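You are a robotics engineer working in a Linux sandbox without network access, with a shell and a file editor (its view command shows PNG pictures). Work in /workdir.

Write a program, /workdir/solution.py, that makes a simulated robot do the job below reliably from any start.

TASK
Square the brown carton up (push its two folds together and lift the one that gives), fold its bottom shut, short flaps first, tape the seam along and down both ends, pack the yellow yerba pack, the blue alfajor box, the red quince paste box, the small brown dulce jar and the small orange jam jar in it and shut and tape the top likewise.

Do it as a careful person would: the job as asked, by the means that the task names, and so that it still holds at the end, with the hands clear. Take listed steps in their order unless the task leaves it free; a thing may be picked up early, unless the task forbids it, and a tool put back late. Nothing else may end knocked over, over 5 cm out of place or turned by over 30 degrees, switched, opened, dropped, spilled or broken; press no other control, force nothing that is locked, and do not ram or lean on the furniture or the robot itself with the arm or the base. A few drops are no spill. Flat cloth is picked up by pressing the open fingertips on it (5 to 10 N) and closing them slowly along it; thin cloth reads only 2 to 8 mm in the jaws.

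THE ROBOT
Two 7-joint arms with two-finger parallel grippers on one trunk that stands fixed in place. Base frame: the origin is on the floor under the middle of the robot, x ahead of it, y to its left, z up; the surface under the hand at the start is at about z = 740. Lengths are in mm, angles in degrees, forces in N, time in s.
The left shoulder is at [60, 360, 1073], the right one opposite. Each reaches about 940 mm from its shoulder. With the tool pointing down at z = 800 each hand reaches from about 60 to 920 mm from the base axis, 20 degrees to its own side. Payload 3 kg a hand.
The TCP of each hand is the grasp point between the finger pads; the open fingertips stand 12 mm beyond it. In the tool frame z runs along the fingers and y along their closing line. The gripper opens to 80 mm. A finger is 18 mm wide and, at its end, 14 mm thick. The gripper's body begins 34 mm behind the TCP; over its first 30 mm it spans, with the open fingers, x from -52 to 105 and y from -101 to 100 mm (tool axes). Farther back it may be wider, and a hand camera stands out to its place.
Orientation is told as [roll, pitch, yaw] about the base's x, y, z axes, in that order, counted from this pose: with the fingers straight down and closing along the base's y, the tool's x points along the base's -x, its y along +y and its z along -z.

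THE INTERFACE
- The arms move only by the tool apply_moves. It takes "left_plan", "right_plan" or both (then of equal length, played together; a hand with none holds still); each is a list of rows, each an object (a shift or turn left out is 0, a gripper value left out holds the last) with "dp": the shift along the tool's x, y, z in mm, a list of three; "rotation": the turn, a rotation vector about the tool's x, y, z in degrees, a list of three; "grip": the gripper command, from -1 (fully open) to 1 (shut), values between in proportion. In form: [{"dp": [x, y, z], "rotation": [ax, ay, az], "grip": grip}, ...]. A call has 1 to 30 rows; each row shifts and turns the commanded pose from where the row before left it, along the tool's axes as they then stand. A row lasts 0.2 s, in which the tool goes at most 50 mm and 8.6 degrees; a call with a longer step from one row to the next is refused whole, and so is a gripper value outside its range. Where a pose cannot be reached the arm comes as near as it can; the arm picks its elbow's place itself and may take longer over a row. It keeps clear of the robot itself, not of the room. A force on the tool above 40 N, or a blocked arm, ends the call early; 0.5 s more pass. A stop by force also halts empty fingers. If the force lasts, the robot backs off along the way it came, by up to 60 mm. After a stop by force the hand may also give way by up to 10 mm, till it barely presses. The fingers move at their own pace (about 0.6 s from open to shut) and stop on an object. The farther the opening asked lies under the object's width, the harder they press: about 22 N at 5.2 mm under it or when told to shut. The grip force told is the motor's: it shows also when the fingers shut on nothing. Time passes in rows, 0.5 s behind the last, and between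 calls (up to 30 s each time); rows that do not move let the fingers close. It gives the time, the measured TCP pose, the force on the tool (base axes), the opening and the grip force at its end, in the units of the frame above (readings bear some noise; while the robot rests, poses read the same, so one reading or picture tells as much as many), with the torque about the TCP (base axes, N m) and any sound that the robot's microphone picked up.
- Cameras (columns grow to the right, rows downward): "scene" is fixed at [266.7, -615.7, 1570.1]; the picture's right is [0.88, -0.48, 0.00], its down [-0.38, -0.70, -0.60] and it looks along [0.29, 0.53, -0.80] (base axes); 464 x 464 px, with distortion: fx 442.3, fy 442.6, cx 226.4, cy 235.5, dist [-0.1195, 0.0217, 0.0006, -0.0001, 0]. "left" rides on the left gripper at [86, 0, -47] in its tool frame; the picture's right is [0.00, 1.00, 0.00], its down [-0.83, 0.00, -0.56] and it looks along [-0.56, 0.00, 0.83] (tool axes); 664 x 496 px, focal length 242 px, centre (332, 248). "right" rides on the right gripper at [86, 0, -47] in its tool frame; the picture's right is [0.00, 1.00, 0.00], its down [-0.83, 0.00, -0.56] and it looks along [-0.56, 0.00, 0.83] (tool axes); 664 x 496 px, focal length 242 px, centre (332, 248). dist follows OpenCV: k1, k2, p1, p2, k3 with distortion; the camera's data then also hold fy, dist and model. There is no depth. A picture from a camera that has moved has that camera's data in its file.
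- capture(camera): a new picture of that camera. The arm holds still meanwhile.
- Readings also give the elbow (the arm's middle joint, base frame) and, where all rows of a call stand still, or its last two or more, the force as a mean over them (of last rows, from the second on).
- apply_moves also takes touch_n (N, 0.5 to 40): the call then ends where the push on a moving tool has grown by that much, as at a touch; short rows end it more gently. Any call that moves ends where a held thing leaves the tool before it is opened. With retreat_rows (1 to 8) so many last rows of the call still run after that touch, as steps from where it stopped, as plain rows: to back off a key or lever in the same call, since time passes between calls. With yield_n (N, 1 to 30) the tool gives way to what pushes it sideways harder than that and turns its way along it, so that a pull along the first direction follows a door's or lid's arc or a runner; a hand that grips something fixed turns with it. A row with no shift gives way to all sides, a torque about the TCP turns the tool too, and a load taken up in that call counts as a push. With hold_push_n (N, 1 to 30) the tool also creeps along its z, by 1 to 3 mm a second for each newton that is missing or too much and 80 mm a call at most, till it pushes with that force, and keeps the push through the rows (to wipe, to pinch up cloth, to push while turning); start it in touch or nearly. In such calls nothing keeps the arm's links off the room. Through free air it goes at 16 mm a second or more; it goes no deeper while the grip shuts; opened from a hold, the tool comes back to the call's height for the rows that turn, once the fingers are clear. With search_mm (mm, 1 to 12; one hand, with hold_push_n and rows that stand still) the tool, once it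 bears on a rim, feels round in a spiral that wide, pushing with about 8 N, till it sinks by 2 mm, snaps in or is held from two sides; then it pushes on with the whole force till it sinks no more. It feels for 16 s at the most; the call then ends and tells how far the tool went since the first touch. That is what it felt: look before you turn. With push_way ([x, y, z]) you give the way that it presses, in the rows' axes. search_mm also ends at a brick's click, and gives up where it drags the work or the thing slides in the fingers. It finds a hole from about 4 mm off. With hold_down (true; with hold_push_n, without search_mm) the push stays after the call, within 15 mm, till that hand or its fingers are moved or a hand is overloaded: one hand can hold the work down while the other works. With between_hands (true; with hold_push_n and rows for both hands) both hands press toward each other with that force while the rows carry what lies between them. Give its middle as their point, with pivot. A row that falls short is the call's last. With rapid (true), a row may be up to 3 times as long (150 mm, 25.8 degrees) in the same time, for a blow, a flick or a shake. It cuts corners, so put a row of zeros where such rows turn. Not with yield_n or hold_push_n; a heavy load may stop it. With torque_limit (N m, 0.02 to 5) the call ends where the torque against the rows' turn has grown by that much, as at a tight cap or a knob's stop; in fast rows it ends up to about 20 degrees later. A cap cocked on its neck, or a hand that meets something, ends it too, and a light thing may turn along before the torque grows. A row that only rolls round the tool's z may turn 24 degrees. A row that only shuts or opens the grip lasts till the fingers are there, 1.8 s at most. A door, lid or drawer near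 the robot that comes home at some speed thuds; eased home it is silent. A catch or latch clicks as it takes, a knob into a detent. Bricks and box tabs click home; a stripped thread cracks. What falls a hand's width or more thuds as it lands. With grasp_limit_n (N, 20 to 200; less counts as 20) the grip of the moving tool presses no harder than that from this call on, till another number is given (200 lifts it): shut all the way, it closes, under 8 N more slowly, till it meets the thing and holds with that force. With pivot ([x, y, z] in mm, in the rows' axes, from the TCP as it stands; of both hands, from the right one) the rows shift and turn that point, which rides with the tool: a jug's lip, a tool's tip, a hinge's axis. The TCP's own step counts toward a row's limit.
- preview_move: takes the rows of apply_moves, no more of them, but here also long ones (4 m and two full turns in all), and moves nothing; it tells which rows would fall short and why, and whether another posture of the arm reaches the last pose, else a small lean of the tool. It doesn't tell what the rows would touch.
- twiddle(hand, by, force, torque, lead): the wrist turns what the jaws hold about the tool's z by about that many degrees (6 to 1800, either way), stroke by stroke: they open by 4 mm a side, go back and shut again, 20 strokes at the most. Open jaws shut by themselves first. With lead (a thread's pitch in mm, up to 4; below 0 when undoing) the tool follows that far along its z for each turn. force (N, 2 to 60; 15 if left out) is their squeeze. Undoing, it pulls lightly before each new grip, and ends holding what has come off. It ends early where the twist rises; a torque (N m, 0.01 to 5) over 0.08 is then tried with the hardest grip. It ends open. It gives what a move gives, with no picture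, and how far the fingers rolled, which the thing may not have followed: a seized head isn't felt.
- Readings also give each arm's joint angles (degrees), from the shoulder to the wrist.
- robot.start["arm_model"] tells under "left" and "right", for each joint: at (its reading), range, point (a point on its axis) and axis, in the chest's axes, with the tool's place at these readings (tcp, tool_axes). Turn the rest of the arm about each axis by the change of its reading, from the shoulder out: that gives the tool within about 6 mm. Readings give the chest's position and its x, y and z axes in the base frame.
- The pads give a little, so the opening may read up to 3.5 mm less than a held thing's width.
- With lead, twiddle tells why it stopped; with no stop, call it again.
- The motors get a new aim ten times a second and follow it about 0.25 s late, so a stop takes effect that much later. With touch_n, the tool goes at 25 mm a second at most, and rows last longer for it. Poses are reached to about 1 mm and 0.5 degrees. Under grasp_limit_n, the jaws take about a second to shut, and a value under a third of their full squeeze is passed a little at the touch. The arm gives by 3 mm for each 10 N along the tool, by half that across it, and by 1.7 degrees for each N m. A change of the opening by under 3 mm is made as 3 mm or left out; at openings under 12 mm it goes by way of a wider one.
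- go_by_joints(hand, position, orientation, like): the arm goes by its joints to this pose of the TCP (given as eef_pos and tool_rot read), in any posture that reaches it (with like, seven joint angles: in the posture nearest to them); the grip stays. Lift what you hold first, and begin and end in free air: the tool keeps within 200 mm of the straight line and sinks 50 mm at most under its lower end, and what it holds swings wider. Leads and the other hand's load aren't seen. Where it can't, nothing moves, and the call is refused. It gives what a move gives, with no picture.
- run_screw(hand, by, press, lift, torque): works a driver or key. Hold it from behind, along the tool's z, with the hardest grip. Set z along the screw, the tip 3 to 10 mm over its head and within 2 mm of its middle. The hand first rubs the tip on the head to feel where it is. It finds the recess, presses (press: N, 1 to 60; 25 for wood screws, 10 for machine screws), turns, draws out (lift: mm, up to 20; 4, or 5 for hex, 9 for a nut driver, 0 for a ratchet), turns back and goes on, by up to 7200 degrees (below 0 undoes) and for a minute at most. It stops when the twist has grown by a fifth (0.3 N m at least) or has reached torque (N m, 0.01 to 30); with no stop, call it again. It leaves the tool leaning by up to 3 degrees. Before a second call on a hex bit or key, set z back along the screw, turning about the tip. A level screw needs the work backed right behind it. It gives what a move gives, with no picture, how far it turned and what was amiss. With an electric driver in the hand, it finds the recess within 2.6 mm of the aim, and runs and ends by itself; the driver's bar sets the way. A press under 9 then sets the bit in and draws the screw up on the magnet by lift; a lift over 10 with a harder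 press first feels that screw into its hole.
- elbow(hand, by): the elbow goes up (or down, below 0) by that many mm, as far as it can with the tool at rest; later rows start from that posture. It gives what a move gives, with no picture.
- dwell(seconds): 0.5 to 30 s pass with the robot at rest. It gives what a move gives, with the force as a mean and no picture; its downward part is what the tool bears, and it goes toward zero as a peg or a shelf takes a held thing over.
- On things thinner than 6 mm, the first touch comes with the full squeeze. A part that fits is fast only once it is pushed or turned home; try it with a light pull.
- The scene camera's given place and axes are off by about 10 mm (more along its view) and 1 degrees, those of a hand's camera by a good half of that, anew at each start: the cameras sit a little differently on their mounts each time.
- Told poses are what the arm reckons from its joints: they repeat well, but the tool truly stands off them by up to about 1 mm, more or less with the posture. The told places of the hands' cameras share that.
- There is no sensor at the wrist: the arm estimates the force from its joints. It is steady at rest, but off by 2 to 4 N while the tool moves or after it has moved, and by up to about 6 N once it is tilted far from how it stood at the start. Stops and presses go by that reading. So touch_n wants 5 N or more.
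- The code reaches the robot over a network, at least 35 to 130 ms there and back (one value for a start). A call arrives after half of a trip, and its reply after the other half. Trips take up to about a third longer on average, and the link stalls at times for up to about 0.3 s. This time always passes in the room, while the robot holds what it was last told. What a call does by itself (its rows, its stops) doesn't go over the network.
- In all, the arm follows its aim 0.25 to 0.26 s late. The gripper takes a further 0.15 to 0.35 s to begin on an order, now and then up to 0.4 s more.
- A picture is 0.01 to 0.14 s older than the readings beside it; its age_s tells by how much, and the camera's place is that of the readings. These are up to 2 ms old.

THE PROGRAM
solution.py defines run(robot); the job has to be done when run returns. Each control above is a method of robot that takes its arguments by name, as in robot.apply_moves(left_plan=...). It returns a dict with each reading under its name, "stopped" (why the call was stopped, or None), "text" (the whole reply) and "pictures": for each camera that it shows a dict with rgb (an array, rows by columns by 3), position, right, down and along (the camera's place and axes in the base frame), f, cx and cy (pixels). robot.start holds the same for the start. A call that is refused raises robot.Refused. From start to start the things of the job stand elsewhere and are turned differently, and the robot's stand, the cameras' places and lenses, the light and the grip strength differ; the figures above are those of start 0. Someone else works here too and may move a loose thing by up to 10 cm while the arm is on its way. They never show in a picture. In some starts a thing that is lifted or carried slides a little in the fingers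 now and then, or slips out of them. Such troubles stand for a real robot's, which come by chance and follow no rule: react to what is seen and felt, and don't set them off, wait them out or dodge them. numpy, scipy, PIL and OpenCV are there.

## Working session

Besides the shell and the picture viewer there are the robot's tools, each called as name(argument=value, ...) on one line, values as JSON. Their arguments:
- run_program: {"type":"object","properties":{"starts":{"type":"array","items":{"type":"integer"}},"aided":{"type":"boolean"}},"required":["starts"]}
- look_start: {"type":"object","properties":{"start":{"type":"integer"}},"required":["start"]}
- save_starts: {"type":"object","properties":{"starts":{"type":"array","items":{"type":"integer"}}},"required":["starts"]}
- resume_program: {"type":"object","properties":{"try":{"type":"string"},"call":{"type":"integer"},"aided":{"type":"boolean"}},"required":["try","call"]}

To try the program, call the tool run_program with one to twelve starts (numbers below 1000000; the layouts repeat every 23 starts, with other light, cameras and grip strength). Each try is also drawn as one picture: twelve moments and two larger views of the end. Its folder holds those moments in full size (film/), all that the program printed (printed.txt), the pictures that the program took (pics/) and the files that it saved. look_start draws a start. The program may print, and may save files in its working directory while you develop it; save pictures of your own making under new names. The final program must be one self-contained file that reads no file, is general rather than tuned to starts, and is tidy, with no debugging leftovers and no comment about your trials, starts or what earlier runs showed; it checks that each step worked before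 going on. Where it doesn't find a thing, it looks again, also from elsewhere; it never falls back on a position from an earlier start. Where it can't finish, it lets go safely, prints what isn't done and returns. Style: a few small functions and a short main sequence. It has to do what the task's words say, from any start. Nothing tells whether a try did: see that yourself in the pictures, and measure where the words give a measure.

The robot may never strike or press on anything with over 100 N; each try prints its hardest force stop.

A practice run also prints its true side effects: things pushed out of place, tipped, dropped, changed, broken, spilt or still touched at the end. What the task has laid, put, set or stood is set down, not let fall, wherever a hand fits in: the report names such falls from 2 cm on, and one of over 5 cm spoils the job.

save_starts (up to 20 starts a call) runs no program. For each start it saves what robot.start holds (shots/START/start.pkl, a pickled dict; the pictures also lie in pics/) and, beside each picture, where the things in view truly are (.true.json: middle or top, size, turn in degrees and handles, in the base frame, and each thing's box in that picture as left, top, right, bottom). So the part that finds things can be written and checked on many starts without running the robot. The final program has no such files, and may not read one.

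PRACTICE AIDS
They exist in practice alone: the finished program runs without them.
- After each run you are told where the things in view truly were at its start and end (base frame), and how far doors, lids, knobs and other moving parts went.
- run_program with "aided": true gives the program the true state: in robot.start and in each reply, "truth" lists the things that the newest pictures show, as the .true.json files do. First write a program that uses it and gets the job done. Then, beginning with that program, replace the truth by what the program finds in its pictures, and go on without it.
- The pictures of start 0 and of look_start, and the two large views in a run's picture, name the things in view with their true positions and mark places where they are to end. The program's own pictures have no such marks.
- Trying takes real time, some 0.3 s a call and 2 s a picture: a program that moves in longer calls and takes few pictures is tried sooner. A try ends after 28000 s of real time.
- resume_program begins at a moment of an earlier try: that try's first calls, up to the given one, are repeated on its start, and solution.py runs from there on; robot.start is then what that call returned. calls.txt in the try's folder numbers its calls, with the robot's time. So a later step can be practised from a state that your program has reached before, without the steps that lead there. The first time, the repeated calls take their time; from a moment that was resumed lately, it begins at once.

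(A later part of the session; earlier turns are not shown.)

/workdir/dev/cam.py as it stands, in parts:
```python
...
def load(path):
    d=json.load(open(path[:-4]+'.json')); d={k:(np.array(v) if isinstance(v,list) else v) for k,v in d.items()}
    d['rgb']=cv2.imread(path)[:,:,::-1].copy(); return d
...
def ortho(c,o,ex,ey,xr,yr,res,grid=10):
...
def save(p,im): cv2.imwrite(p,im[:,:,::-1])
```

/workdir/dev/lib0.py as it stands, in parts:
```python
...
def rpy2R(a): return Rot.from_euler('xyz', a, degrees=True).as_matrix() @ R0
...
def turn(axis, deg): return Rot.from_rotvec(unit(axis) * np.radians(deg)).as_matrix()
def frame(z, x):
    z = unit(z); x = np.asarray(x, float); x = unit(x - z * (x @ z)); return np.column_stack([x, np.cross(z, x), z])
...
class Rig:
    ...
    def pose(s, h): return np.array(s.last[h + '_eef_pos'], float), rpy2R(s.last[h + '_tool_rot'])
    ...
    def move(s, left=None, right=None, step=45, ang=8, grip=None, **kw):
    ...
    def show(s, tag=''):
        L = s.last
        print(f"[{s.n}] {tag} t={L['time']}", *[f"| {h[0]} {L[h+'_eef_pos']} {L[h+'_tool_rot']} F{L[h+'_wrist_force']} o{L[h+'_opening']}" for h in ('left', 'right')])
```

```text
truly, at the start (base frame, mm): brown carton middle [606.0, -113.0, 742.0], turned -103.0 degrees; yellow yerba pack middle [654.0, 174.0, 775.0], turned 95.0 degrees; brown carton inside top [563.0, -103.0, 823.0], turned -103.0 degrees; blue alfajor box middle [562.0, 166.0, 771.0], turned 95.0 degrees; red quince paste box middle [789.0, 186.0, 767.0], turned 95.0 degrees; small brown dulce jar middle [733.0, 129.0, 779.0], turned 95.0 degrees; small orange jam jar middle [724.0, 232.0, 779.0], turned 95.0 degrees; brown carton back bottom flap middle [481.0, -248.0, 751.0], turned to 0.0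 degrees (shut 90.0, open 0.0); brown carton back wall middle [570.0, -269.0, 751.0], turned to 178.0 degrees (shut 90.0, open 0.0); brown carton front bottom flap middle [518.0, -93.0, 742.0], turned to 0.0 degrees (shut 90.0, open 0.0); brown carton left bottom flap middle [530.0, -55.0, 748.0], turned to 0.0 degrees (shut 90.0, open 0.0); brown carton left wall middle [616.0, -74.0, 748.0], turned to 2.0 degrees (shut 90.0, open 0.0); brown carton back top flap middle [659.0, -290.0, 751.0], turned to 0.0 degrees (shut 90.0, open 0.0); brown carton front top flap middle [695.0, -134.0, 742.0], turned to 0.0 degrees (shut 90.0, open 0.0); brown carton left top flap middle [701.0, -94.0, 748.0], turned to 0.0 degrees (shut 90.0, open 0.0); green parts tray middle [667.0, 175.0, 746.0], turned 95.0 degrees
truly, at the end (base frame, mm): brown carton middle [606.0, -113.0, 742.0], turned -103.0 degrees; yellow yerba pack middle [654.0, 174.0, 775.0], turned 95.0 degrees; brown carton inside top [563.0, -103.0, 823.0], turned -103.0 degrees; blue alfajor box middle [562.0, 166.0, 771.0], turned 95.0 degrees; red quince paste box middle [789.0, 186.0, 767.0], turned 95.0 degrees; small brown dulce jar middle [733.0, 129.0, 779.0], turned 95.0 degrees; small orange jam jar middle [724.0, 232.0, 779.0], turned 95.0 degrees; red tape gun middle [591.0, -530.0, 769.0], turned 14.0 degrees; brown carton back wall middle [570.0, -269.0, 751.0], turned to 178.0 degrees (shut 90.0, open 0.0); brown carton back top flap middle [659.0, -290.0, 751.0], turned to 0.0 degrees (shut 90.0, open 0.0); green parts tray middle [667.0, 175.0, 746.0], turned 95.0 degrees; brown carton back bottom flap middle [481.0, -248.0, 751.0], turned to 0.0 degrees (shut 90.0, open 0.0)
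truly, parts that move: brown carton back bottom flap turns from 90 (shut) to 0 (open) degrees: 0 at the start, 0 to 0 on the way, 0 at the end; brown carton back wall turns from 90 (shut) to 0 (open) degrees: 178 at the start, 178 to 178 on the way, 178 at the end; brown carton front bottom flap turns from 90 (shut) to 0 (open) degrees: 0 at the start, 0 to 0 on the way, 0 at the end; brown carton left bottom flap turns from 90 (shut) to 0 (open) degrees: 0 at the start, 0 to 0 on the way, 0 at the end; brown carton left wall turns from 90 (shut) to 0 (open) degrees: 2 at the start, 2 to 2 on the way, 2 at the end; brown carton back top flap turns from 90 (shut) to 0 (open) degrees: 0 at the start, 0 to 0 on the way, 0 at the end; brown carton front top flap turns from 90 (shut) to 0 (open) degrees: 0 at the start, 0 to 0 on the way, 0 at the end; brown carton left top flap turns from 90 (shut) to 0 (open) degrees: 0 at the start, 0 to 0 on the way, 0 at the end
[1]  t=2.5 | l [617.1, 254.1, 1151.2] [-5.0, 24.9, -1.9] F[0.5, -0.1, -0.4] o80.0 | r [577.7, -373.3, 1151.8] [4.9, 24.8, 1.8] F[2.2, 0.7, -0.3] o80.0

start 7: the program ran to its end; ended at 2 s after 4 calls; force stops 0; side effects: none; picture: runs/006_start7/film.png
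truly, at the start (base frame, mm): brown carton middle [621.0, -280.0, 742.0], turned -86.0 degrees; yellow yerba pack middle [667.0, 82.0, 775.0], turned -128.0 degrees; brown carton inside top [577.0, -284.0, 823.0], turned -86.0 degrees; blue alfajor box middle [739.0, 25.0, 771.0], turned -128.0 degrees; red quince paste box middle [561.0, 166.0, 767.0], turned -128.0 degrees; small brown dulce jar middle [640.0, 169.0, 779.0], turned -128.0 degrees; small orange jam jar middle [576.0, 88.0, 779.0], turned -128.0 degrees; brown carton back bottom flap middle [542.0, -447.0, 751.0], turned to 0.0 degrees (shut 90.0, open 0.0); brown carton front bottom flap middle [530.0, -287.0, 742.0], turned to 0.0 degrees (shut 90.0, open 0.0); brown carton back wall middle [633.0, -440.0, 751.0], turned to 178.0 degrees (shut 90.0, open 0.0); brown carton left bottom flap middle [531.0, -247.0, 748.0], turned to 0.0 degrees (shut 90.0, open 0.0); brown carton left wall middle [618.0, -240.0, 748.0], turned to 2.0 degrees (shut 90.0, open 0.0); brown carton back top flap middle [725.0, -433.0, 751.0], turned to 0.0 degrees (shut 90.0, open 0.0); brown carton front top flap middle [712.0, -273.0, 742.0], turned to 0.0 degrees (shut 90.0, open 0.0); brown carton left top flap middle [705.0, -234.0, 748.0], turned to 0.0 degrees (shut 90.0, open 0.0); red tape gun middle [670.0, -659.0, 769.0], turned 22.0 degrees
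truly, at the end (base frame, mm): brown carton middle [621.0, -280.0, 742.0], turned -86.0 degrees; yellow yerba pack middle [667.0, 82.0, 775.0], turned -128.0 degrees; brown carton inside top [577.0, -284.0, 823.0], turned -86.0 degrees; blue alfajor box middle [739.0, 25.0, 771.0], turned -128.0 degrees; red quince paste box middle [561.0, 166.0, 767.0], turned -128.0 degrees; small brown dulce jar middle [640.0, 169.0, 779.0], turned -128.0 degrees; small orange jam jar middle [576.0, 88.0, 779.0], turned -128.0 degrees; brown carton back bottom flap middle [542.0, -447.0, 751.0], turned to 0.0 degrees (shut 90.0, open 0.0); brown carton back wall middle [633.0, -440.0, 751.0], turned to 178.0 degrees (shut 90.0, open 0.0); brown carton front bottom flap middle [530.0, -287.0, 742.0], turned to 0.0 degrees (shut 90.0, open 0.0); brown carton left bottom flap middle [531.0, -247.0, 748.0], turned to 0.0 degrees (shut 90.0, open 0.0); brown carton left wall middle [618.0, -240.0, 748.0], turned to 2.0 degrees (shut 90.0, open 0.0); brown carton back top flap middle [725.0, -433.0, 751.0], turned to 0.0 degrees (shut 90.0, open 0.0); green parts tray middle [656.0, 90.0, 746.0], turned -128.0 degrees; brown carton front top flap middle [712.0, -273.0, 742.0], turned to 0.0 degrees (shut 90.0, open 0.0); brown carton left top flap middle [705.0, -234.0, 748.0], turned to 0.0 degrees (shut 90.0, open 0.0)
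truly, parts that move: brown carton back bottom flap turns from 90 (shut) to 0 (open) degrees: 0 at the start, 0 to 0 on the way, 0 at the end; brown carton front bottom flap turns from 90 (shut) to 0 (open) degrees: 0 at the start, 0 to 0 on the way, 0 at the end; brown carton back wall turns from 90 (shut) to 0 (open) degrees: 178 at the start, 178 to 178 on the way, 178 at the end; brown carton left bottom flap turns from 90 (shut) to 0 (open) degrees: 0 at the start, 0 to 0 on the way, 0 at the end; brown carton left wall turns from 90 (shut) to 0 (open) degrees: 2 at the start, 2 to 2 on the way, 2 at the end; brown carton back top flap turns from 90 (shut) to 0 (open) degrees: 0 at the start, 0 to 0 on the way, 0 at the end; brown carton front top flap turns from 90 (shut) to 0 (open) degrees: 0 at the start, 0 to 0 on the way, 0 at the end; brown carton left top flap turns from 90 (shut) to 0 (open) degrees: 0 at the start, 0 to 0 on the way, 0 at the end
[1]  t=2.1 | l [618.1, 253.5, 1151.1] [-5.1, 24.8, -2.1] F[2.2, 0.4, 0.7] o79.9 | r [578.2, -373.5, 1151.6] [5.1, 24.8, 2.0] F[-0.4, 0.6, 0.5] o79.9

start 8: the program ran to its end; ended at 2 s after 4 calls; force stops 0; side effects: none; picture: runs/006_start8/film.png
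truly, at the start (base frame, mm): brown carton middle [495.0, -171.0, 742.0], turned -89.0 degrees; yellow yerba pack middle [616.0, 177.0, 775.0], turned 124.0 degrees; brown carton inside top [450.0, -172.0, 823.0], turned -89.0 degrees; blue alfajor box middle [540.0, 125.0, 771.0], turned 124.0 degrees; red quince paste box middle [728.0, 252.0, 767.0], turned 124.0 degrees; small brown dulce jar middle [707.0, 175.0, 779.0], turned 124.0 degrees; small orange jam jar middle [650.0, 262.0, 779.0], turned 124.0 degrees; green parts tray middle [627.0, 184.0, 746.0], turned 124.0 degrees; brown carton back wall middle [497.0, -331.0, 751.0], turned to 178.0 degrees (shut 90.0, open 0.0); brown carton left wall middle [494.0, -131.0, 748.0], turned to 2.0 degrees (shut 90.0, open 0.0); brown carton back bottom flap middle [405.0, -332.0, 751.0], turned to 0.0 degrees (shut 90.0, open 0.0); brown carton front bottom flap middle [403.0, -172.0, 742.0], turned to 0.0 degrees (shut 90.0, open 0.0); brown carton left bottom flap middle [407.0, -132.0, 748.0], turned to 0.0 degrees (shut 90.0, open 0.0); brown carton back top flap middle [588.0, -330.0, 751.0], turned to 0.0 degrees (shut 90.0, open 0.0); brown carton front top flap middle [586.0, -170.0, 742.0], turned to 0.0 degrees (shut 90.0, open 0.0); brown carton left top flap middle [582.0, -130.0, 748.0], turned to 0.0 degrees (shut 90.0, open 0.0)
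truly, at the end (base frame, mm): brown carton middle [495.0, -171.0, 742.0], turned -89.0 degrees; yellow yerba pack middle [616.0, 177.0, 775.0], turned 124.0 degrees; brown carton inside top [450.0, -172.0, 823.0], turned -89.0 degrees; blue alfajor box middle [540.0, 125.0, 771.0], turned 124.0 degrees; red quince paste box middle [728.0, 252.0, 767.0], turned 124.0 degrees; small brown dulce jar middle [707.0, 175.0, 779.0], turned 124.0 degrees; small orange jam jar middle [650.0, 262.0, 779.0], turned 124.0 degrees; brown carton back top flap middle [588.0, -330.0, 751.0], turned to 0.0 degrees (shut 90.0, open 0.0); brown carton back wall middle [497.0, -331.0, 751.0], turned to 178.0 degrees (shut 90.0, open 0.0); red tape gun middle [578.0, -529.0, 769.0], turned 7.0 degrees; green parts tray middle [627.0, 184.0, 746.0], turned 124.0 degrees; brown carton back bottom flap middle [405.0, -332.0, 751.0], turned to 0.0 degrees (shut 90.0, open 0.0)
truly, parts that move: brown carton back wall turns from 90 (shut) to 0 (open) degrees: 178 at the start, 178 to 178 on the way, 178 at the end; brown carton left wall turns from 90 (shut) to 0 (open) degrees: 2 at the start, 2 to 2 on the way, 2 at the end; brown carton back bottom flap turns from 90 (shut) to 0 (open) degrees: 0 at the start, 0 to 0 on the way, 0 at the end; brown carton front bottom flap turns from 90 (shut) to 0 (open) degrees: 0 at the start, 0 to 0 on the way, 0 at the end; brown carton left bottom flap turns from 90 (shut) to 0 (open) degrees: 0 at the start, 0 to 0 on the way, 0 at the end; brown carton back top flap turns from 90 (shut) to 0 (open) degrees: 0 at the start, 0 to 0 on the way, 0 at the end; brown carton front top flap turns from 90 (shut) to 0 (open) degrees: 0 at the start,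 0 to 0 on the way, 0 at the end; brown carton left top flap turns from 90 (shut) to 0 (open) degrees: 0 at the start, 0 to 0 on the way, 0 at the end
[1]  t=1.5 | l [618.8, 253.8, 1151.3] [-5.2, 24.6, -2.4] F[-0.1, -0.7, 0.8] o79.9 | r [577.7, -373.7, 1150.6] [5.3, 24.9, 2.2] F[-0.6, 1.4, -1.5] o79.9

start 9: the program ran to its end; ended at 2 s after 4 calls; force stops 0; side effects: none; picture: runs/006_start9/film.png
truly, at the start (base frame, mm): brown carton middle [413.0, -165.0, 742.0], turned -79.0 degrees; yellow yerba pack middle [558.0, 169.0, 775.0], turned 101.0 degrees; brown carton inside top [370.0, -174.0, 823.0], turned -79.0 degrees; blue alfajor box middle [468.0, 151.0, 771.0], turned 101.0 degrees; red quince paste box middle [690.0, 196.0, 767.0], turned 101.0 degrees; small brown dulce jar middle [642.0, 133.0, 779.0], turned 101.0 degrees; small orange jam jar middle [621.0, 235.0, 779.0], turned 101.0 degrees; brown carton back top flap middle [532.0, -306.0, 751.0], turned to 0.0 degrees (shut 90.0, open 0.0); carton leaflet middle [721.0, -226.0, 873.0], turned -84.0 degrees; brown carton right top flap middle [536.0, -346.0, 745.0], turned to -0.0 degrees (shut 90.0, open 0.0); brown carton back wall middle [443.0, -323.0, 751.0], turned to 178.0 degrees (shut 90.0, open 0.0); green parts tray middle [571.0, 172.0, 746.0], turned 101.0 degrees; brown carton right wall middle [450.0, -362.0, 745.0], turned to 2.0 degrees (shut 90.0, open 0.0); brown carton front top flap middle [503.0, -149.0, 742.0], turned to 0.0 degrees (shut 90.0, open 0.0); brown carton left top flap middle [492.0, -110.0, 748.0], turned to 0.0 degrees (shut 90.0, open 0.0); brown carton back bottom flap middle [353.0, -339.0, 751.0], turned to 0.0 degrees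 (shut 90.0, open 0.0)
truly, at the end (base frame, mm): brown carton middle [413.0, -165.0, 742.0], turned -79.0 degrees; yellow yerba pack middle [558.0, 169.0, 775.0], turned 101.0 degrees; brown carton inside top [370.0, -174.0, 823.0], turned -79.0 degrees; blue alfajor box middle [468.0, 151.0, 771.0], turned 101.0 degrees; red quince paste box middle [690.0, 196.0, 767.0], turned 101.0 degrees; small brown dulce jar middle [642.0, 133.0, 779.0], turned 101.0 degrees; small orange jam jar middle [621.0, 235.0, 779.0], turned 101.0 degrees; carton leaflet middle [721.0, -226.0, 873.0], turned -84.0 degrees; brown carton back top flap middle [532.0, -306.0, 751.0], turned to 0.0 degrees (shut 90.0, open 0.0); brown carton right top flap middle [536.0, -346.0, 745.0], turned to -0.0 degrees (shut 90.0, open 0.0); green parts tray middle [571.0, 172.0, 746.0], turned 101.0 degrees; brown carton back wall middle [443.0, -323.0, 751.0], turned to 178.0 degrees (shut 90.0, open 0.0); brown carton right wall middle [450.0, -362.0, 745.0], turned to 2.0 degrees (shut 90.0, open 0.0); red tape gun middle [423.0, -575.0, 769.0], turned 16.0 degrees
truly, parts that move: brown carton back top flap turns from 90 (shut) to 0 (open) degrees: 0 at the start, 0 to 0 on the way, 0 at the end; brown carton right top flap turns from 90 (shut) to 0 (open) degrees: -0 at the start, -0 to -0 on the way, -0 at the end; brown carton back wall turns from 90 (shut) to 0 (open) degrees: 178 at the start, 178 to 178 on the way, 178 at the end; brown carton right wall turns from 90 (shut) to 0 (open) degrees: 2 at the start, 2 to 2 on the way, 2 at the end; brown carton front top flap turns from 90 (shut) to 0 (open) degrees: 0 at the start, 0 to 0 on the way, 0 at the end; brown carton left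 top flap turns from 90 (shut) to 0 (open) degrees: 0 at the start, 0 to 0 on the way, 0 at the end; brown carton back bottom flap turns from 90 (shut) to 0 (open) degrees: 0 at the start, 0 to 0 on the way, 0 at the end
[1]  t=1.7 | l [618.3, 253.5, 1151.6] [-5.3, 24.6, -2.1] F[0.3, 0.0, 0.6] o80.1 | r [577.7, -373.6, 1151.1] [5.0, 24.9, 2.3] F[0.6, -0.9, -1.5] o80.1

start 10: the program ran to its end; ended at 2 s after 4 calls; force stops 0; side effects: none; picture: runs/006_start10/film.png
truly, at the start (base frame, mm): brown carton middle [499.0, -237.0, 742.0], turned -63.0 degrees; yellow yerba pack middle [655.0, 80.0, 775.0], turned 169.0 degrees; brown carton inside top [460.0, -257.0, 823.0], turned -63.0 degrees; blue alfajor box middle [637.0, -10.0, 771.0], turned 169.0 degrees; red quince paste box middle [680.0, 213.0, 767.0], turned 169.0 degrees; small brown dulce jar middle [720.0, 144.0, 779.0], turned 169.0 degrees; small orange jam jar middle [618.0, 164.0, 779.0], turned 169.0 degrees; brown carton left wall middle [481.0, -201.0, 748.0], turned to 2.0 degrees (shut 90.0, open 0.0); green parts tray middle [657.0, 93.0, 746.0], turned 169.0 degrees; brown carton left bottom flap middle [403.0, -241.0, 748.0], turned to 0.0 degrees (shut 90.0, open 0.0); brown carton front bottom flap middle [418.0, -278.0, 742.0], turned to 0.0 degrees (shut 90.0, open 0.0); brown carton left top flap middle [559.0, -161.0, 748.0], turned to 0.0 degrees (shut 90.0, open 0.0); brown carton front top flap middle [581.0, -195.0, 742.0], turned to 0.0 degrees (shut 90.0, open 0.0); brown carton back wall middle [572.0, -379.0, 751.0], turned to 178.0 degrees (shut 90.0, open 0.0); brown carton back bottom flap middle [491.0, -421.0, 751.0], turned to 0.0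 degrees (shut 90.0, open 0.0); brown carton back top flap middle [653.0, -337.0, 751.0], turned to 0.0 degrees (shut 90.0, open 0.0)
truly, at the end (base frame, mm): brown carton middle [499.0, -237.0, 742.0], turned -63.0 degrees; yellow yerba pack middle [655.0, 80.0, 775.0], turned 169.0 degrees; brown carton inside top [460.0, -257.0, 823.0], turned -63.0 degrees; blue alfajor box middle [637.0, -10.0, 771.0], turned 169.0 degrees; red quince paste box middle [680.0, 213.0, 767.0], turned 169.0 degrees; small brown dulce jar middle [720.0, 144.0, 779.0], turned 169.0 degrees; small orange jam jar middle [618.0, 164.0, 779.0], turned 169.0 degrees; brown carton back wall middle [572.0, -379.0, 751.0], turned to 178.0 degrees (shut 90.0, open 0.0); brown carton back top flap middle [653.0, -337.0, 751.0], turned to 0.0 degrees (shut 90.0, open 0.0); brown carton back bottom flap middle [491.0, -421.0, 751.0], turned to 0.0 degrees (shut 90.0, open 0.0); green parts tray middle [657.0, 93.0, 746.0], turned 169.0 degrees; brown carton front top flap middle [581.0, -195.0, 742.0], turned to 0.0 degrees (shut 90.0, open 0.0); brown carton left wall middle [481.0, -201.0, 748.0], turned to 2.0 degrees (shut 90.0, open 0.0); brown carton front bottom flap middle [418.0, -278.0, 742.0], turned to 0.0 degrees (shut 90.0, open 0.0)
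truly, parts that move: brown carton left wall turns from 90 (shut) to 0 (open) degrees: 2 at the start, 2 to 2 on the way, 2 at the end; brown carton left bottom flap turns from 90 (shut) to 0 (open) degrees: 0 at the start, 0 to 0 on the way, 0 at the end; brown carton front bottom flap turns from 90 (shut) to 0 (open) degrees: 0 at the start, 0 to 0 on the way, 0 at the end; brown carton left top flap turns from 90 (shut) to 0 (open) degrees: 0 at the start, 0 to 0 on the way, 0 at the end; brown carton front top flap turns from 90 (shut) to 0 (open) degrees: 0 at the start, 0 to 0 on the way, 0 at the end; brown carton back wall turns from 90 (shut) to 0 (open) degrees: 178 at the start, 178 to 178 on the way, 178 at the end; brown carton back bottom flap turns from 90 (shut) to 0 (open) degrees: 0 at the start, 0 to 0 on the way, 0 at the end; brown carton back top flap turns from 90 (shut) to 0 (open) degrees: 0 at the start, 0 to 0 on the way, 0 at the end
[1]  t=1.5 | l [618.2, 253.8, 1151.6] [-5.2, 24.9, -2.4] F[0.4, -1.5, -2.6] o80.0 | r [578.0, -373.7, 1151.2] [5.1, 24.8, 2.0] F[-0.8, -1.1, -0.3] o80.0

start 11: the program ran to its end; ended at 2 s after 4 calls; force stops 0; side effects: none; picture: runs/006_start11/film.png
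truly, at the start (base frame, mm): brown carton middle [736.0, -260.0, 742.0], turned -91.0 degrees; yellow yerba pack middle [755.0, 106.0, 775.0], turned -8.0 degrees; brown carton inside top [692.0, -259.0, 823.0], turned -91.0 degrees; blue alfajor box middle [767.0, 197.0, 771.0], turned -8.0 degrees; red quince paste box middle [737.0, -28.0, 767.0], turned -8.0 degrees; small brown dulce jar middle [693.0, 38.0, 779.0], turned -8.0 degrees; small orange jam jar middle [796.0, 25.0, 779.0], turned -8.0 degrees; brown carton front bottom flap middle [645.0, -258.0, 742.0], turned to 0.0 degrees (shut 90.0, open 0.0); brown carton left bottom flap middle [650.0, -218.0, 748.0], turned to 0.0 degrees (shut 90.0, open 0.0); brown carton back bottom flap middle [641.0, -417.0, 751.0], turned to 0.0 degrees (shut 90.0, open 0.0); brown carton left wall middle [737.0, -220.0, 748.0], turned to 2.0 degrees (shut 90.0, open 0.0); brown carton back wall middle [732.0, -420.0, 751.0], turned to 178.0 degrees (shut 90.0, open 0.0); brown carton left top flap middle [825.0, -222.0, 748.0], turned to 0.0 degrees (shut 90.0, open 0.0); brown carton front top flap middle [828.0, -262.0, 742.0], turned to 0.0 degrees (shut 90.0, open 0.0); green parts tray middle [753.0, 93.0, 746.0], turned -8.0 degrees; brown carton back top flap middle [823.0, -422.0, 751.0], turned to 0.0 degrees (shut 90.0, open 0.0)
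truly, at the end (base frame, mm): brown carton middle [736.0, -260.0, 742.0], turned -91.0 degrees; yellow yerba pack middle [755.0, 106.0, 775.0], turned -8.0 degrees; brown carton inside top [692.0, -259.0, 823.0], turned -91.0 degrees; blue alfajor box middle [767.0, 197.0, 771.0], turned -8.0 degrees; red quince paste box middle [737.0, -28.0, 767.0], turned -8.0 degrees; small brown dulce jar middle [693.0, 38.0, 779.0], turned -8.0 degrees; small orange jam jar middle [796.0, 25.0, 779.0], turned -8.0 degrees; brown carton back bottom flap middle [641.0, -417.0, 751.0], turned to 0.0 degrees (shut 90.0, open 0.0); brown carton front bottom flap middle [645.0, -258.0, 742.0], turned to 0.0 degrees (shut 90.0, open 0.0); brown carton back wall middle [732.0, -420.0, 751.0], turned to 178.0 degrees (shut 90.0, open 0.0); brown carton left bottom flap middle [650.0, -218.0, 748.0], turned to 0.0 degrees (shut 90.0, open 0.0)
truly, parts that move: brown carton front bottom flap turns from 90 (shut) to 0 (open) degrees: 0 at the start, 0 to 0 on the way, 0 at the end; brown carton left bottom flap turns from 90 (shut) to 0 (open) degrees: 0 at the start, 0 to 0 on the way, 0 at the end; brown carton back bottom flap turns from 90 (shut) to 0 (open) degrees: 0 at the start, 0 to 0 on the way, 0 at the end; brown carton left wall turns from 90 (shut) to 0 (open) degrees: 2 at the start, 2 to 2 on the way, 2 at the end; brown carton back wall turns from 90 (shut) to 0 (open) degrees: 178 at the start, 178 to 178 on the way, 178 at the end; brown carton left top flap turns from 90 (shut) to 0 (open) degrees: 0 at the start, 0 to 0 on the way, 0 at the end; brown carton front top flap turns from 90 (shut) to 0 (open) degrees: 0 at the start, 0 to 0 on the way, 0 at the end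; brown carton back top flap turns from 90 (shut) to 0 (open) degrees: 0 at the start, 0 to 0 on the way, 0 at the end
[1]  t=1.5 | l [618.3, 253.8, 1151.9] [-5.4, 24.6, -2.0] F[0.1, -0.1, 0.5] o80.0 | r [578.0, -372.8, 1152.0] [5.2, 24.6, 2.3] F[0.1, 1.4, -1.8] o80.0
```

```bash
cd /workdir/dev; cat > t.py <<'E'
from cam import *
import glob
ims=[]
for s in range(23):
    if s<12:
        P=sorted(glob.glob(f'../runs/006_start{s}/pics/*.png'))
        L=load([p for p in P if 'left' in p][-1]); R=load([p for p in P if 'right' in p][-1])
        a=ortho(L,[0,0,745],[0,-1,0],[1,0,0],(-600,900),(200,1300),3.3,0)
        b=ortho(R,[0,0,745],[0,-1,0],[1,0,0],(-600,900),(200,1300),3.3,0)
        k=int(640/3.3); im=np.hstack([a[:,:k],b[:,k:]])
    else:
        im=ortho(load(f'../shots/{s}/pics/000_scene.png'),[0,0,745],[0,-1,0],[1,0,0],(-600,900),(200,1300),3.3,0)
    im=np.ascontiguousarray(im)
    for y in (-360,360):
        cv2.circle(im,(int((600-y)/3.3),int((1300-60)/3.3)),int(850/3.3),(0,255,255),1)
    for x in (400,600,800): cv2.line(im,(0,int((1300-x)/3.3)),(20,int((1300-x)/3.3)),(255,255,0),1)
    cv2.line(im,(int(600/3.3),0),(int(600/3.3),400),(255,255,0),1)
    cv2.putText(im,str(s),(5,25),0,1,(255,0,0),2); ims.append(im)
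ims.append(ims[0]*0)
save('a.png',np.vstack([np.hstack(ims[r*4:r*4+4]) for r in range(6)]))
E
python3 t.py
```

```text
(no output)
```

View /workdir/dev/a.png

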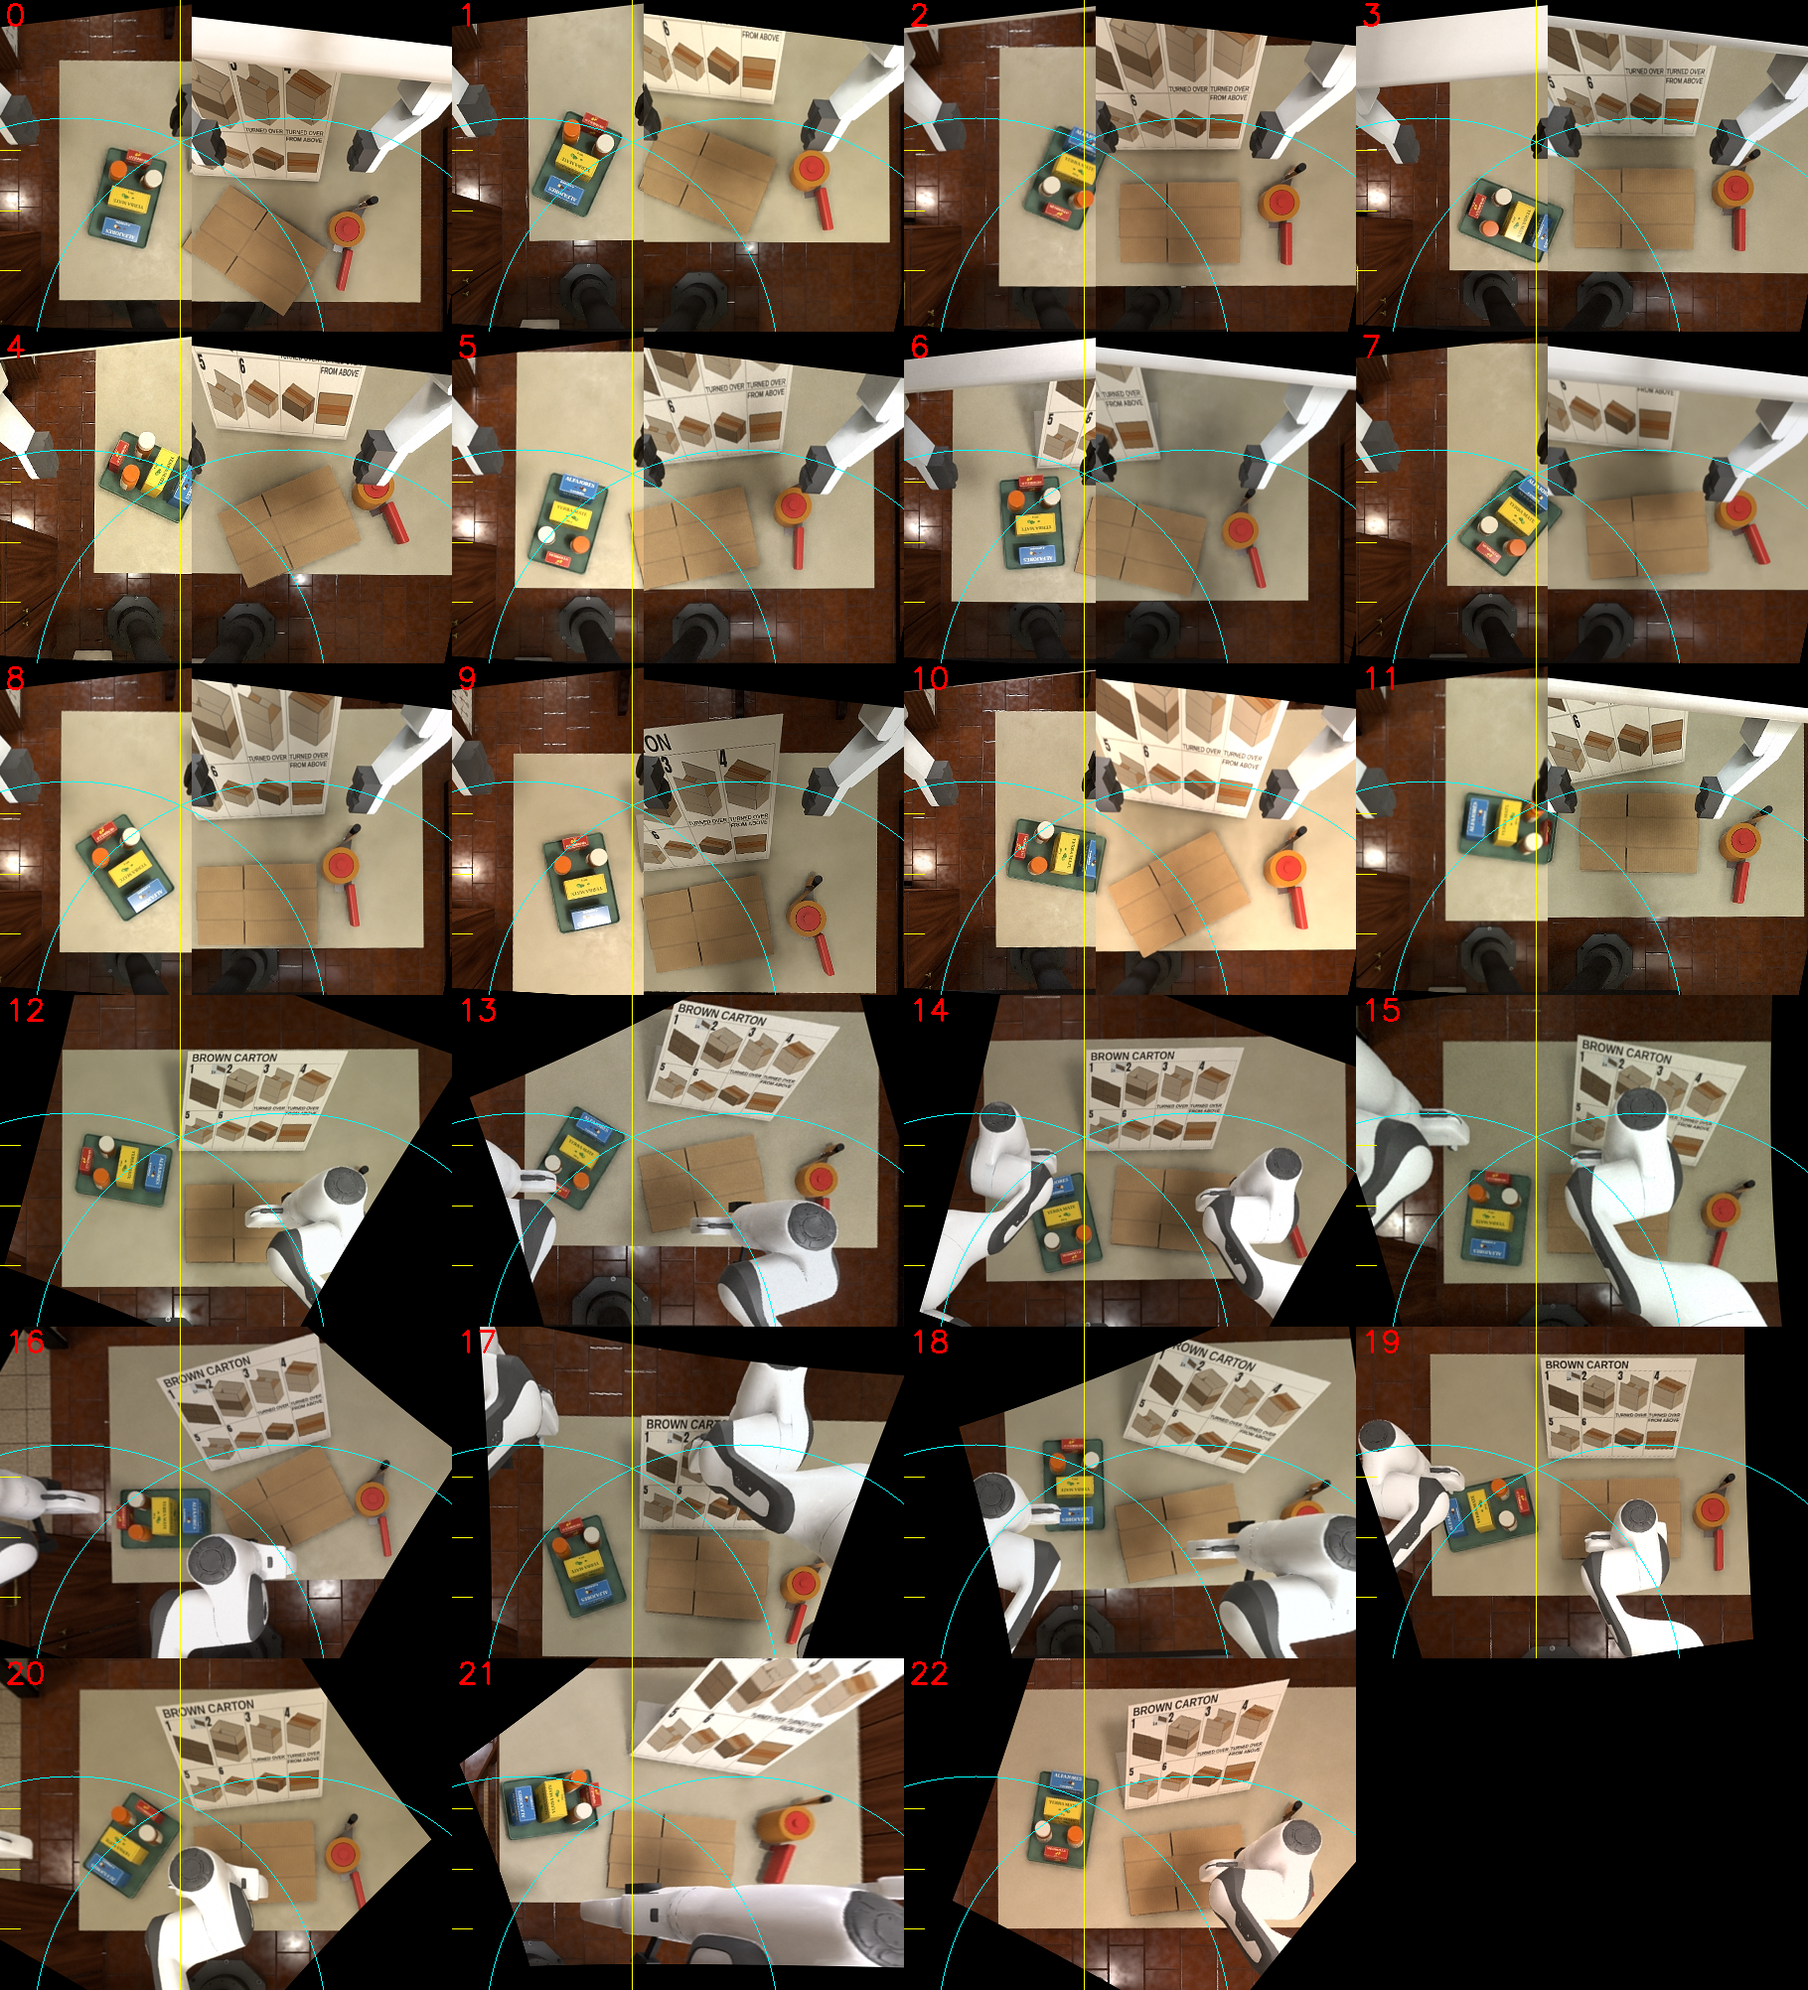

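```bash
cd /workdir; cat >> dev/lib0.py <<'E'
def truth(rep, name):
    for t in rep.get('truth', []):
        if t['name'] == name: return t
def state(rep, tag=''):
    out = []
    for t in rep.get('truth', []):
        n = t['name']
        if n == 'brown carton': out.append(f"C{t['centre']} y{t['yaw']} t{t['tilt']}")
        elif n.startswith('brown carton') and 'now' in t: out.append(''.join(w[0] for w in n.split()[2:]).replace('bb','Bb').replace('bt','Bt') + f"={t['now']:.0f}")
        elif n == 'red tape gun': out.append(f"G{t['centre']} y{t['yaw']} t{t['tilt']}")
    print('   T', tag, ' '.join(out))
def down(yaw): return rpy2R([0, 0, yaw])
E
cat > dev/e4.py <<'E'
def run(robot):
    g = Rig(robot)
    t = truth(robot.start, 'brown carton'); C = np.array([*t['centre'][:2], 740.]); a = np.radians(t['yaw'])
    u = np.array([np.cos(a), np.sin(a), 0]); v = np.cross(Z, u)
    RL = frame(-Z, -u); RR = turn(v, -14) @ frame(-Z, u)
    def tipL(uu, z): return (C + u * uu + Z * (z + 12), RL)
    def tipR(uu, z): return (C + u * uu + Z * z - RR @ np.array([-9, 0, 12.]), RR)
    g.move(left=tipL(-145, 120), right=tipR(295, 120), grip=-0.25)
    g.move(left=tipL(-140, 2), right=tipR(292, 2), step=20); g.show()
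    state(robot.capture(camera='right')); state(robot.capture(camera='left'))
    g.move(left=tipL(-130, 2), right=tipR(285, 2), step=5); g.show()
    for uu in (283, 281, 279, 277):
        rep = g.move(right=tipR(uu, 2), step=1); g.show(uu); state(rep)
    for th in (2, 4, 6, 10, 15, 20, 30, 40):
        r = np.radians(th + 2)
        rep = g.move(right=tipR(117 + 160 * np.cos(r), 2 + 160 * np.sin(np.radians(th))), step=4); g.show(th); state(rep)
    state(robot.capture(camera='right')); state(robot.capture(camera='left')); state(robot.capture(camera='scene'))
    p, R = g.pose('right')
    for d in (5, 15, 30, 60):
        rep = g.move(right=(p + u * d, R), step=5); g.show(); state(rep)
    state(robot.capture(camera='scene'))
E
cat dev/lib0.py dev/e4.py > solution.py
```

```text
(no output)
```

run_program(starts=[2], aided=true)

```text
start 2: the program ran to its end; ended at 29 s after 25 calls; force stops 0; side effects: none; picture: runs/007_start2/film.png
truly, at the start (base frame, mm): brown carton middle [560.0, -235.0, 742.0], turned -90.0 degrees; yellow yerba pack middle [721.0, 64.0, 775.0], turned -112.0 degrees; brown carton inside top [515.0, -235.0, 823.0], turned -90.0 degrees; blue alfajor box middle [806.0, 29.0, 771.0], turned -112.0 degrees; red quince paste box middle [596.0, 115.0, 767.0], turned -112.0 degrees; small brown dulce jar middle [671.0, 140.0, 779.0], turned -112.0 degrees; small orange jam jar middle [632.0, 44.0, 779.0], turned -112.0 degrees; brown carton front bottom flap middle [469.0, -235.0, 742.0], turned to 0.0 degrees (shut 90.0, open 0.0); brown carton left bottom flap middle [473.0, -195.0, 748.0], turned to 0.0 degrees (shut 90.0, open 0.0); brown carton back bottom flap middle [469.0, -395.0, 751.0],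 turned to 0.0 degrees (shut 90.0, open 0.0); brown carton left wall middle [560.0, -195.0, 748.0], turned to 2.0 degrees (shut 90.0, open 0.0); brown carton back wall middle [560.0, -395.0, 751.0], turned to 178.0 degrees (shut 90.0, open 0.0); brown carton front top flap middle [651.0, -235.0, 742.0], turned to 0.0 degrees (shut 90.0, open 0.0); brown carton left top flap middle [647.0, -195.0, 748.0], turned to 0.0 degrees (shut 90.0, open 0.0); brown carton back top flap middle [651.0, -395.0, 751.0], turned to 0.0 degrees (shut 90.0, open 0.0); green parts tray middle [709.0, 69.0, 746.0], turned -112.0 degrees
truly, at the end (base frame, mm): brown carton middle [560.0, -235.0, 742.0], turned -90.0 degrees; yellow yerba pack middle [721.0, 64.0, 775.0], turned -112.0 degrees; brown carton inside top [515.0, -235.0, 823.0], turned -90.0 degrees; blue alfajor box middle [806.0, 29.0, 771.0], turned -112.0 degrees; red quince paste box middle [596.0, 115.0, 767.0], turned -112.0 degrees; small brown dulce jar middle [671.0, 140.0, 779.0], turned -112.0 degrees; small orange jam jar middle [632.0, 44.0, 779.0], turned -112.0 degrees; brown carton left wall middle [560.0, -194.0, 758.0], turned to 8.5 degrees (shut 90.0, open 0.0); brown carton left top flap middle [647.0, -194.0, 758.0], turned to -0.0 degrees (shut 90.0, open 0.0); brown carton left bottom flap middle [473.0, -194.0, 758.0], turned to -0.0 degrees (shut 90.0, open 0.0); red tape gun middle [579.0, -635.0, 769.0], turned 0.0 degrees; brown carton right wall middle [560.0, -435.0, 754.0], turned to 8.5 degrees (shut 90.0, open 0.0); brown carton front top flap middle [651.0, -235.0, 742.0], turned to 0.0 degrees (shut 90.0, open 0.0); brown carton front bottom flap middle [469.0, -235.0, 742.0], turned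 to 0.0 degrees (shut 90.0, open 0.0); brown carton back wall middle [560.0, -393.0, 769.0], turned to 171.5 degrees (shut 90.0, open 0.0); brown carton right top flap middle [647.0, -434.0, 754.0], turned to -0.1 degrees (shut 90.0, open 0.0)
truly, parts that move: brown carton front bottom flap turns from 90 (shut) to 0 (open) degrees: 0 at the start, 0 to 0 on the way, 0 at the end; brown carton left bottom flap turns from 90 (shut) to 0 (open) degrees: 0 at the start, 0 to 0 on the way, -0 at the end; brown carton back bottom flap turns from 90 (shut) to 0 (open) degrees: 0 at the start, 0 to 0 on the way, -0 at the end; brown carton left wall turns from 90 (shut) to 0 (open) degrees: 2 at the start, 2 to 43 on the way, 8.5 at the end; brown carton back wall turns from 90 (shut) to 0 (open) degrees: 178 at the start, 137.1 to 178 on the way, 171.5 at the end; brown carton front top flap turns from 90 (shut) to 0 (open) degrees: 0 at the start, 0 to 0 on the way, 0 at the end; brown carton left top flap turns from 90 (shut) to 0 (open) degrees: 0 at the start, 0 to 0 on the way, -0 at the end; brown carton back top flap turns from 90 (shut) to 0 (open) degrees: 0 at the start, 0 to 0 on the way, -0 at the end
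5, -90.1] F[-2.5, 13.6, 5.4] o50.0 | r [560.2, -512.8, 797.4] [-0.1, 13.9, 89.9] F[0.8, -16.5, -0.8] o50.0
   T  C[561.0, -228.0, 754.0] y-90.0 t6 lw=2 rw=2 ltf=0 rtf=-0 rbf=-0 lbf=0 bw=178 G[579.0, -635.0, 769.0] y0.0 t0 ftf=0 Btf=0
[13] 20 t=18.3 | l [561.9, -97.6, 753.4] [-0.2, 0.7, -90.1] F[-2.1, 17.2, 6.7] o50.0 | r [560.2, -508.8, 811.7] [-0.1, 14.0, 89.8] F[1.0, -21.4, 1.7] o50.0
   T  C[561.0, -225.0, 758.0] y-90.0 t8 lw=2 rw=2 ltf=0 lbf=0 rtf=-0 rbf=-0 bw=178 G[579.0, -635.0, 769.0] y0.0 t0 ftf=0 Btf=0
[14] 30 t=20.6 | l [561.8, -98.5, 753.3] [-0.2, 0.5, -90.0] F[0.9, 14.5, 4.7] o50.0 | r [561.1, -490.7, 837.2] [0.0, 13.9, 89.9] F[1.7, -14.9, 5.5] o50.0
   T  C[561.0, -228.0, 742.0] y-90.0 t0 lw=33 rw=33 ltf=-0 lbf=-0 rtf=-0 rbf=-0 bw=147 Btf=-0 Bbf=-0 ftf=0
[15] 40 t=22.6 | l [561.9, -98.4, 753.1] [-0.2, 0.5, -90.1] F[1.1, 14.4, 4.1] o50.0 | r [560.5, -474.4, 859.7] [0.0, 13.8, 90.0] F[0.2, -11.4, 5.3] o50.0
   T  C[561.0, -229.0, 742.0] y-90.0 t0 lw=43 rw=43 ltf=-0 lbf=-0 rtf=-0 rbf=-0 bw=137 Btf=-0 Bbf=-0 ftf=0
   T  C[561.0, -229.0, 742.0] y-90.0 t0 lw=43 rw=43 ltf=-0 lbf=-0 rtf=-0 rbf=-0 bw=137 Btf=-0 Bbf=-0 ftf=0
   T  C[561.0, -229.0, 742.0] y-90.0 t0 lw=43 rw=43 ltf=-0 lbf=-0 rtf=-0 rbf=-0 bw=137 Btf=-0 Bbf=-0 ftf=0
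   T  C[561.0, -229.0, 742.0] y-90.0 t0 lw=43 rw=43 ltf=-0 lbf=-0 rtf=-0 rbf=-0 bw=137 Btf=-0 Bbf=-0
[16]  t=23.9 | l [561.1, -100.7, 753.0] [-0.1, 0.4, -90.1] F[0.8, 8.7, 2.2] o50.0 | r [560.4, -478.3, 858.2] [-0.2, 13.8, 90.1] F[2.4, -6.1, 4.4] o50.0
   T  C[561.0, -231.0, 742.0] y-90.0 t0 lw=42 rw=42 ltf=-0 lbf=-0 rbf=-0 rtf=-0 bw=138 Bbf=-0 Btf=-0
[17]  t=25.2 | l [560.3, -104.5, 753.4] [0.0, 0.1, -90.1] F[0.7, 2.1, 1.6] o50.0 | r [559.6, -487.0, 857.7] [-0.1, 13.8, 90.4] F[1.4, 0.0, -0.4] o50.0
   T  C[560.0, -235.0, 744.0] y-90.0 t1 lw=38 rw=38 ltf=-0 lbf=-0 rtf=-0 rbf=-0 bw=142 Btf=-0 Bbf=-0
[18]  t=26.6 | l [560.3, -105.0, 754.3] [0.0, 0.1, -90.0] F[0.6, 0.1, 3.2] o50.0 | r [560.0, -504.2, 859.4] [0.8, 13.8, 90.0] F[0.0, 2.0, 0.8] o50.0
   T  C[560.0, -235.0, 742.0] y-90.0 t0 lw=8 ltf=-0 lbf=-0 rw=8 bw=172 rbf=-0 rtf=-0 ftf=0 fbf=0
[19]  t=28.8 | l [560.3, -104.8, 754.0] [-0.1, 0.1, -90.0] F[0.6, 0.2, 3.7] o50.0 | r [561.7, -534.1, 859.8] [-0.3, 14.0, 90.3] F[0.5, 1.9, 1.1] o50.0
   T  C[560.0, -235.0, 742.0] y-90.0 t0 lw=8 ltf=-0 lbf=-0 G[579.0, -635.0, 769.0] y0.0 t0 rw=8 ftf=0 fbf=0 bw=172 rtf=-0
   T  C[560.0, -235.0, 742.0] y-90.0 t0 lw=8 ltf=-0 lbf=-0 G[579.0, -635.0, 769.0] y0.0 t0 rw=8 ftf=0 fbf=0 bw=172 rtf=-0
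```

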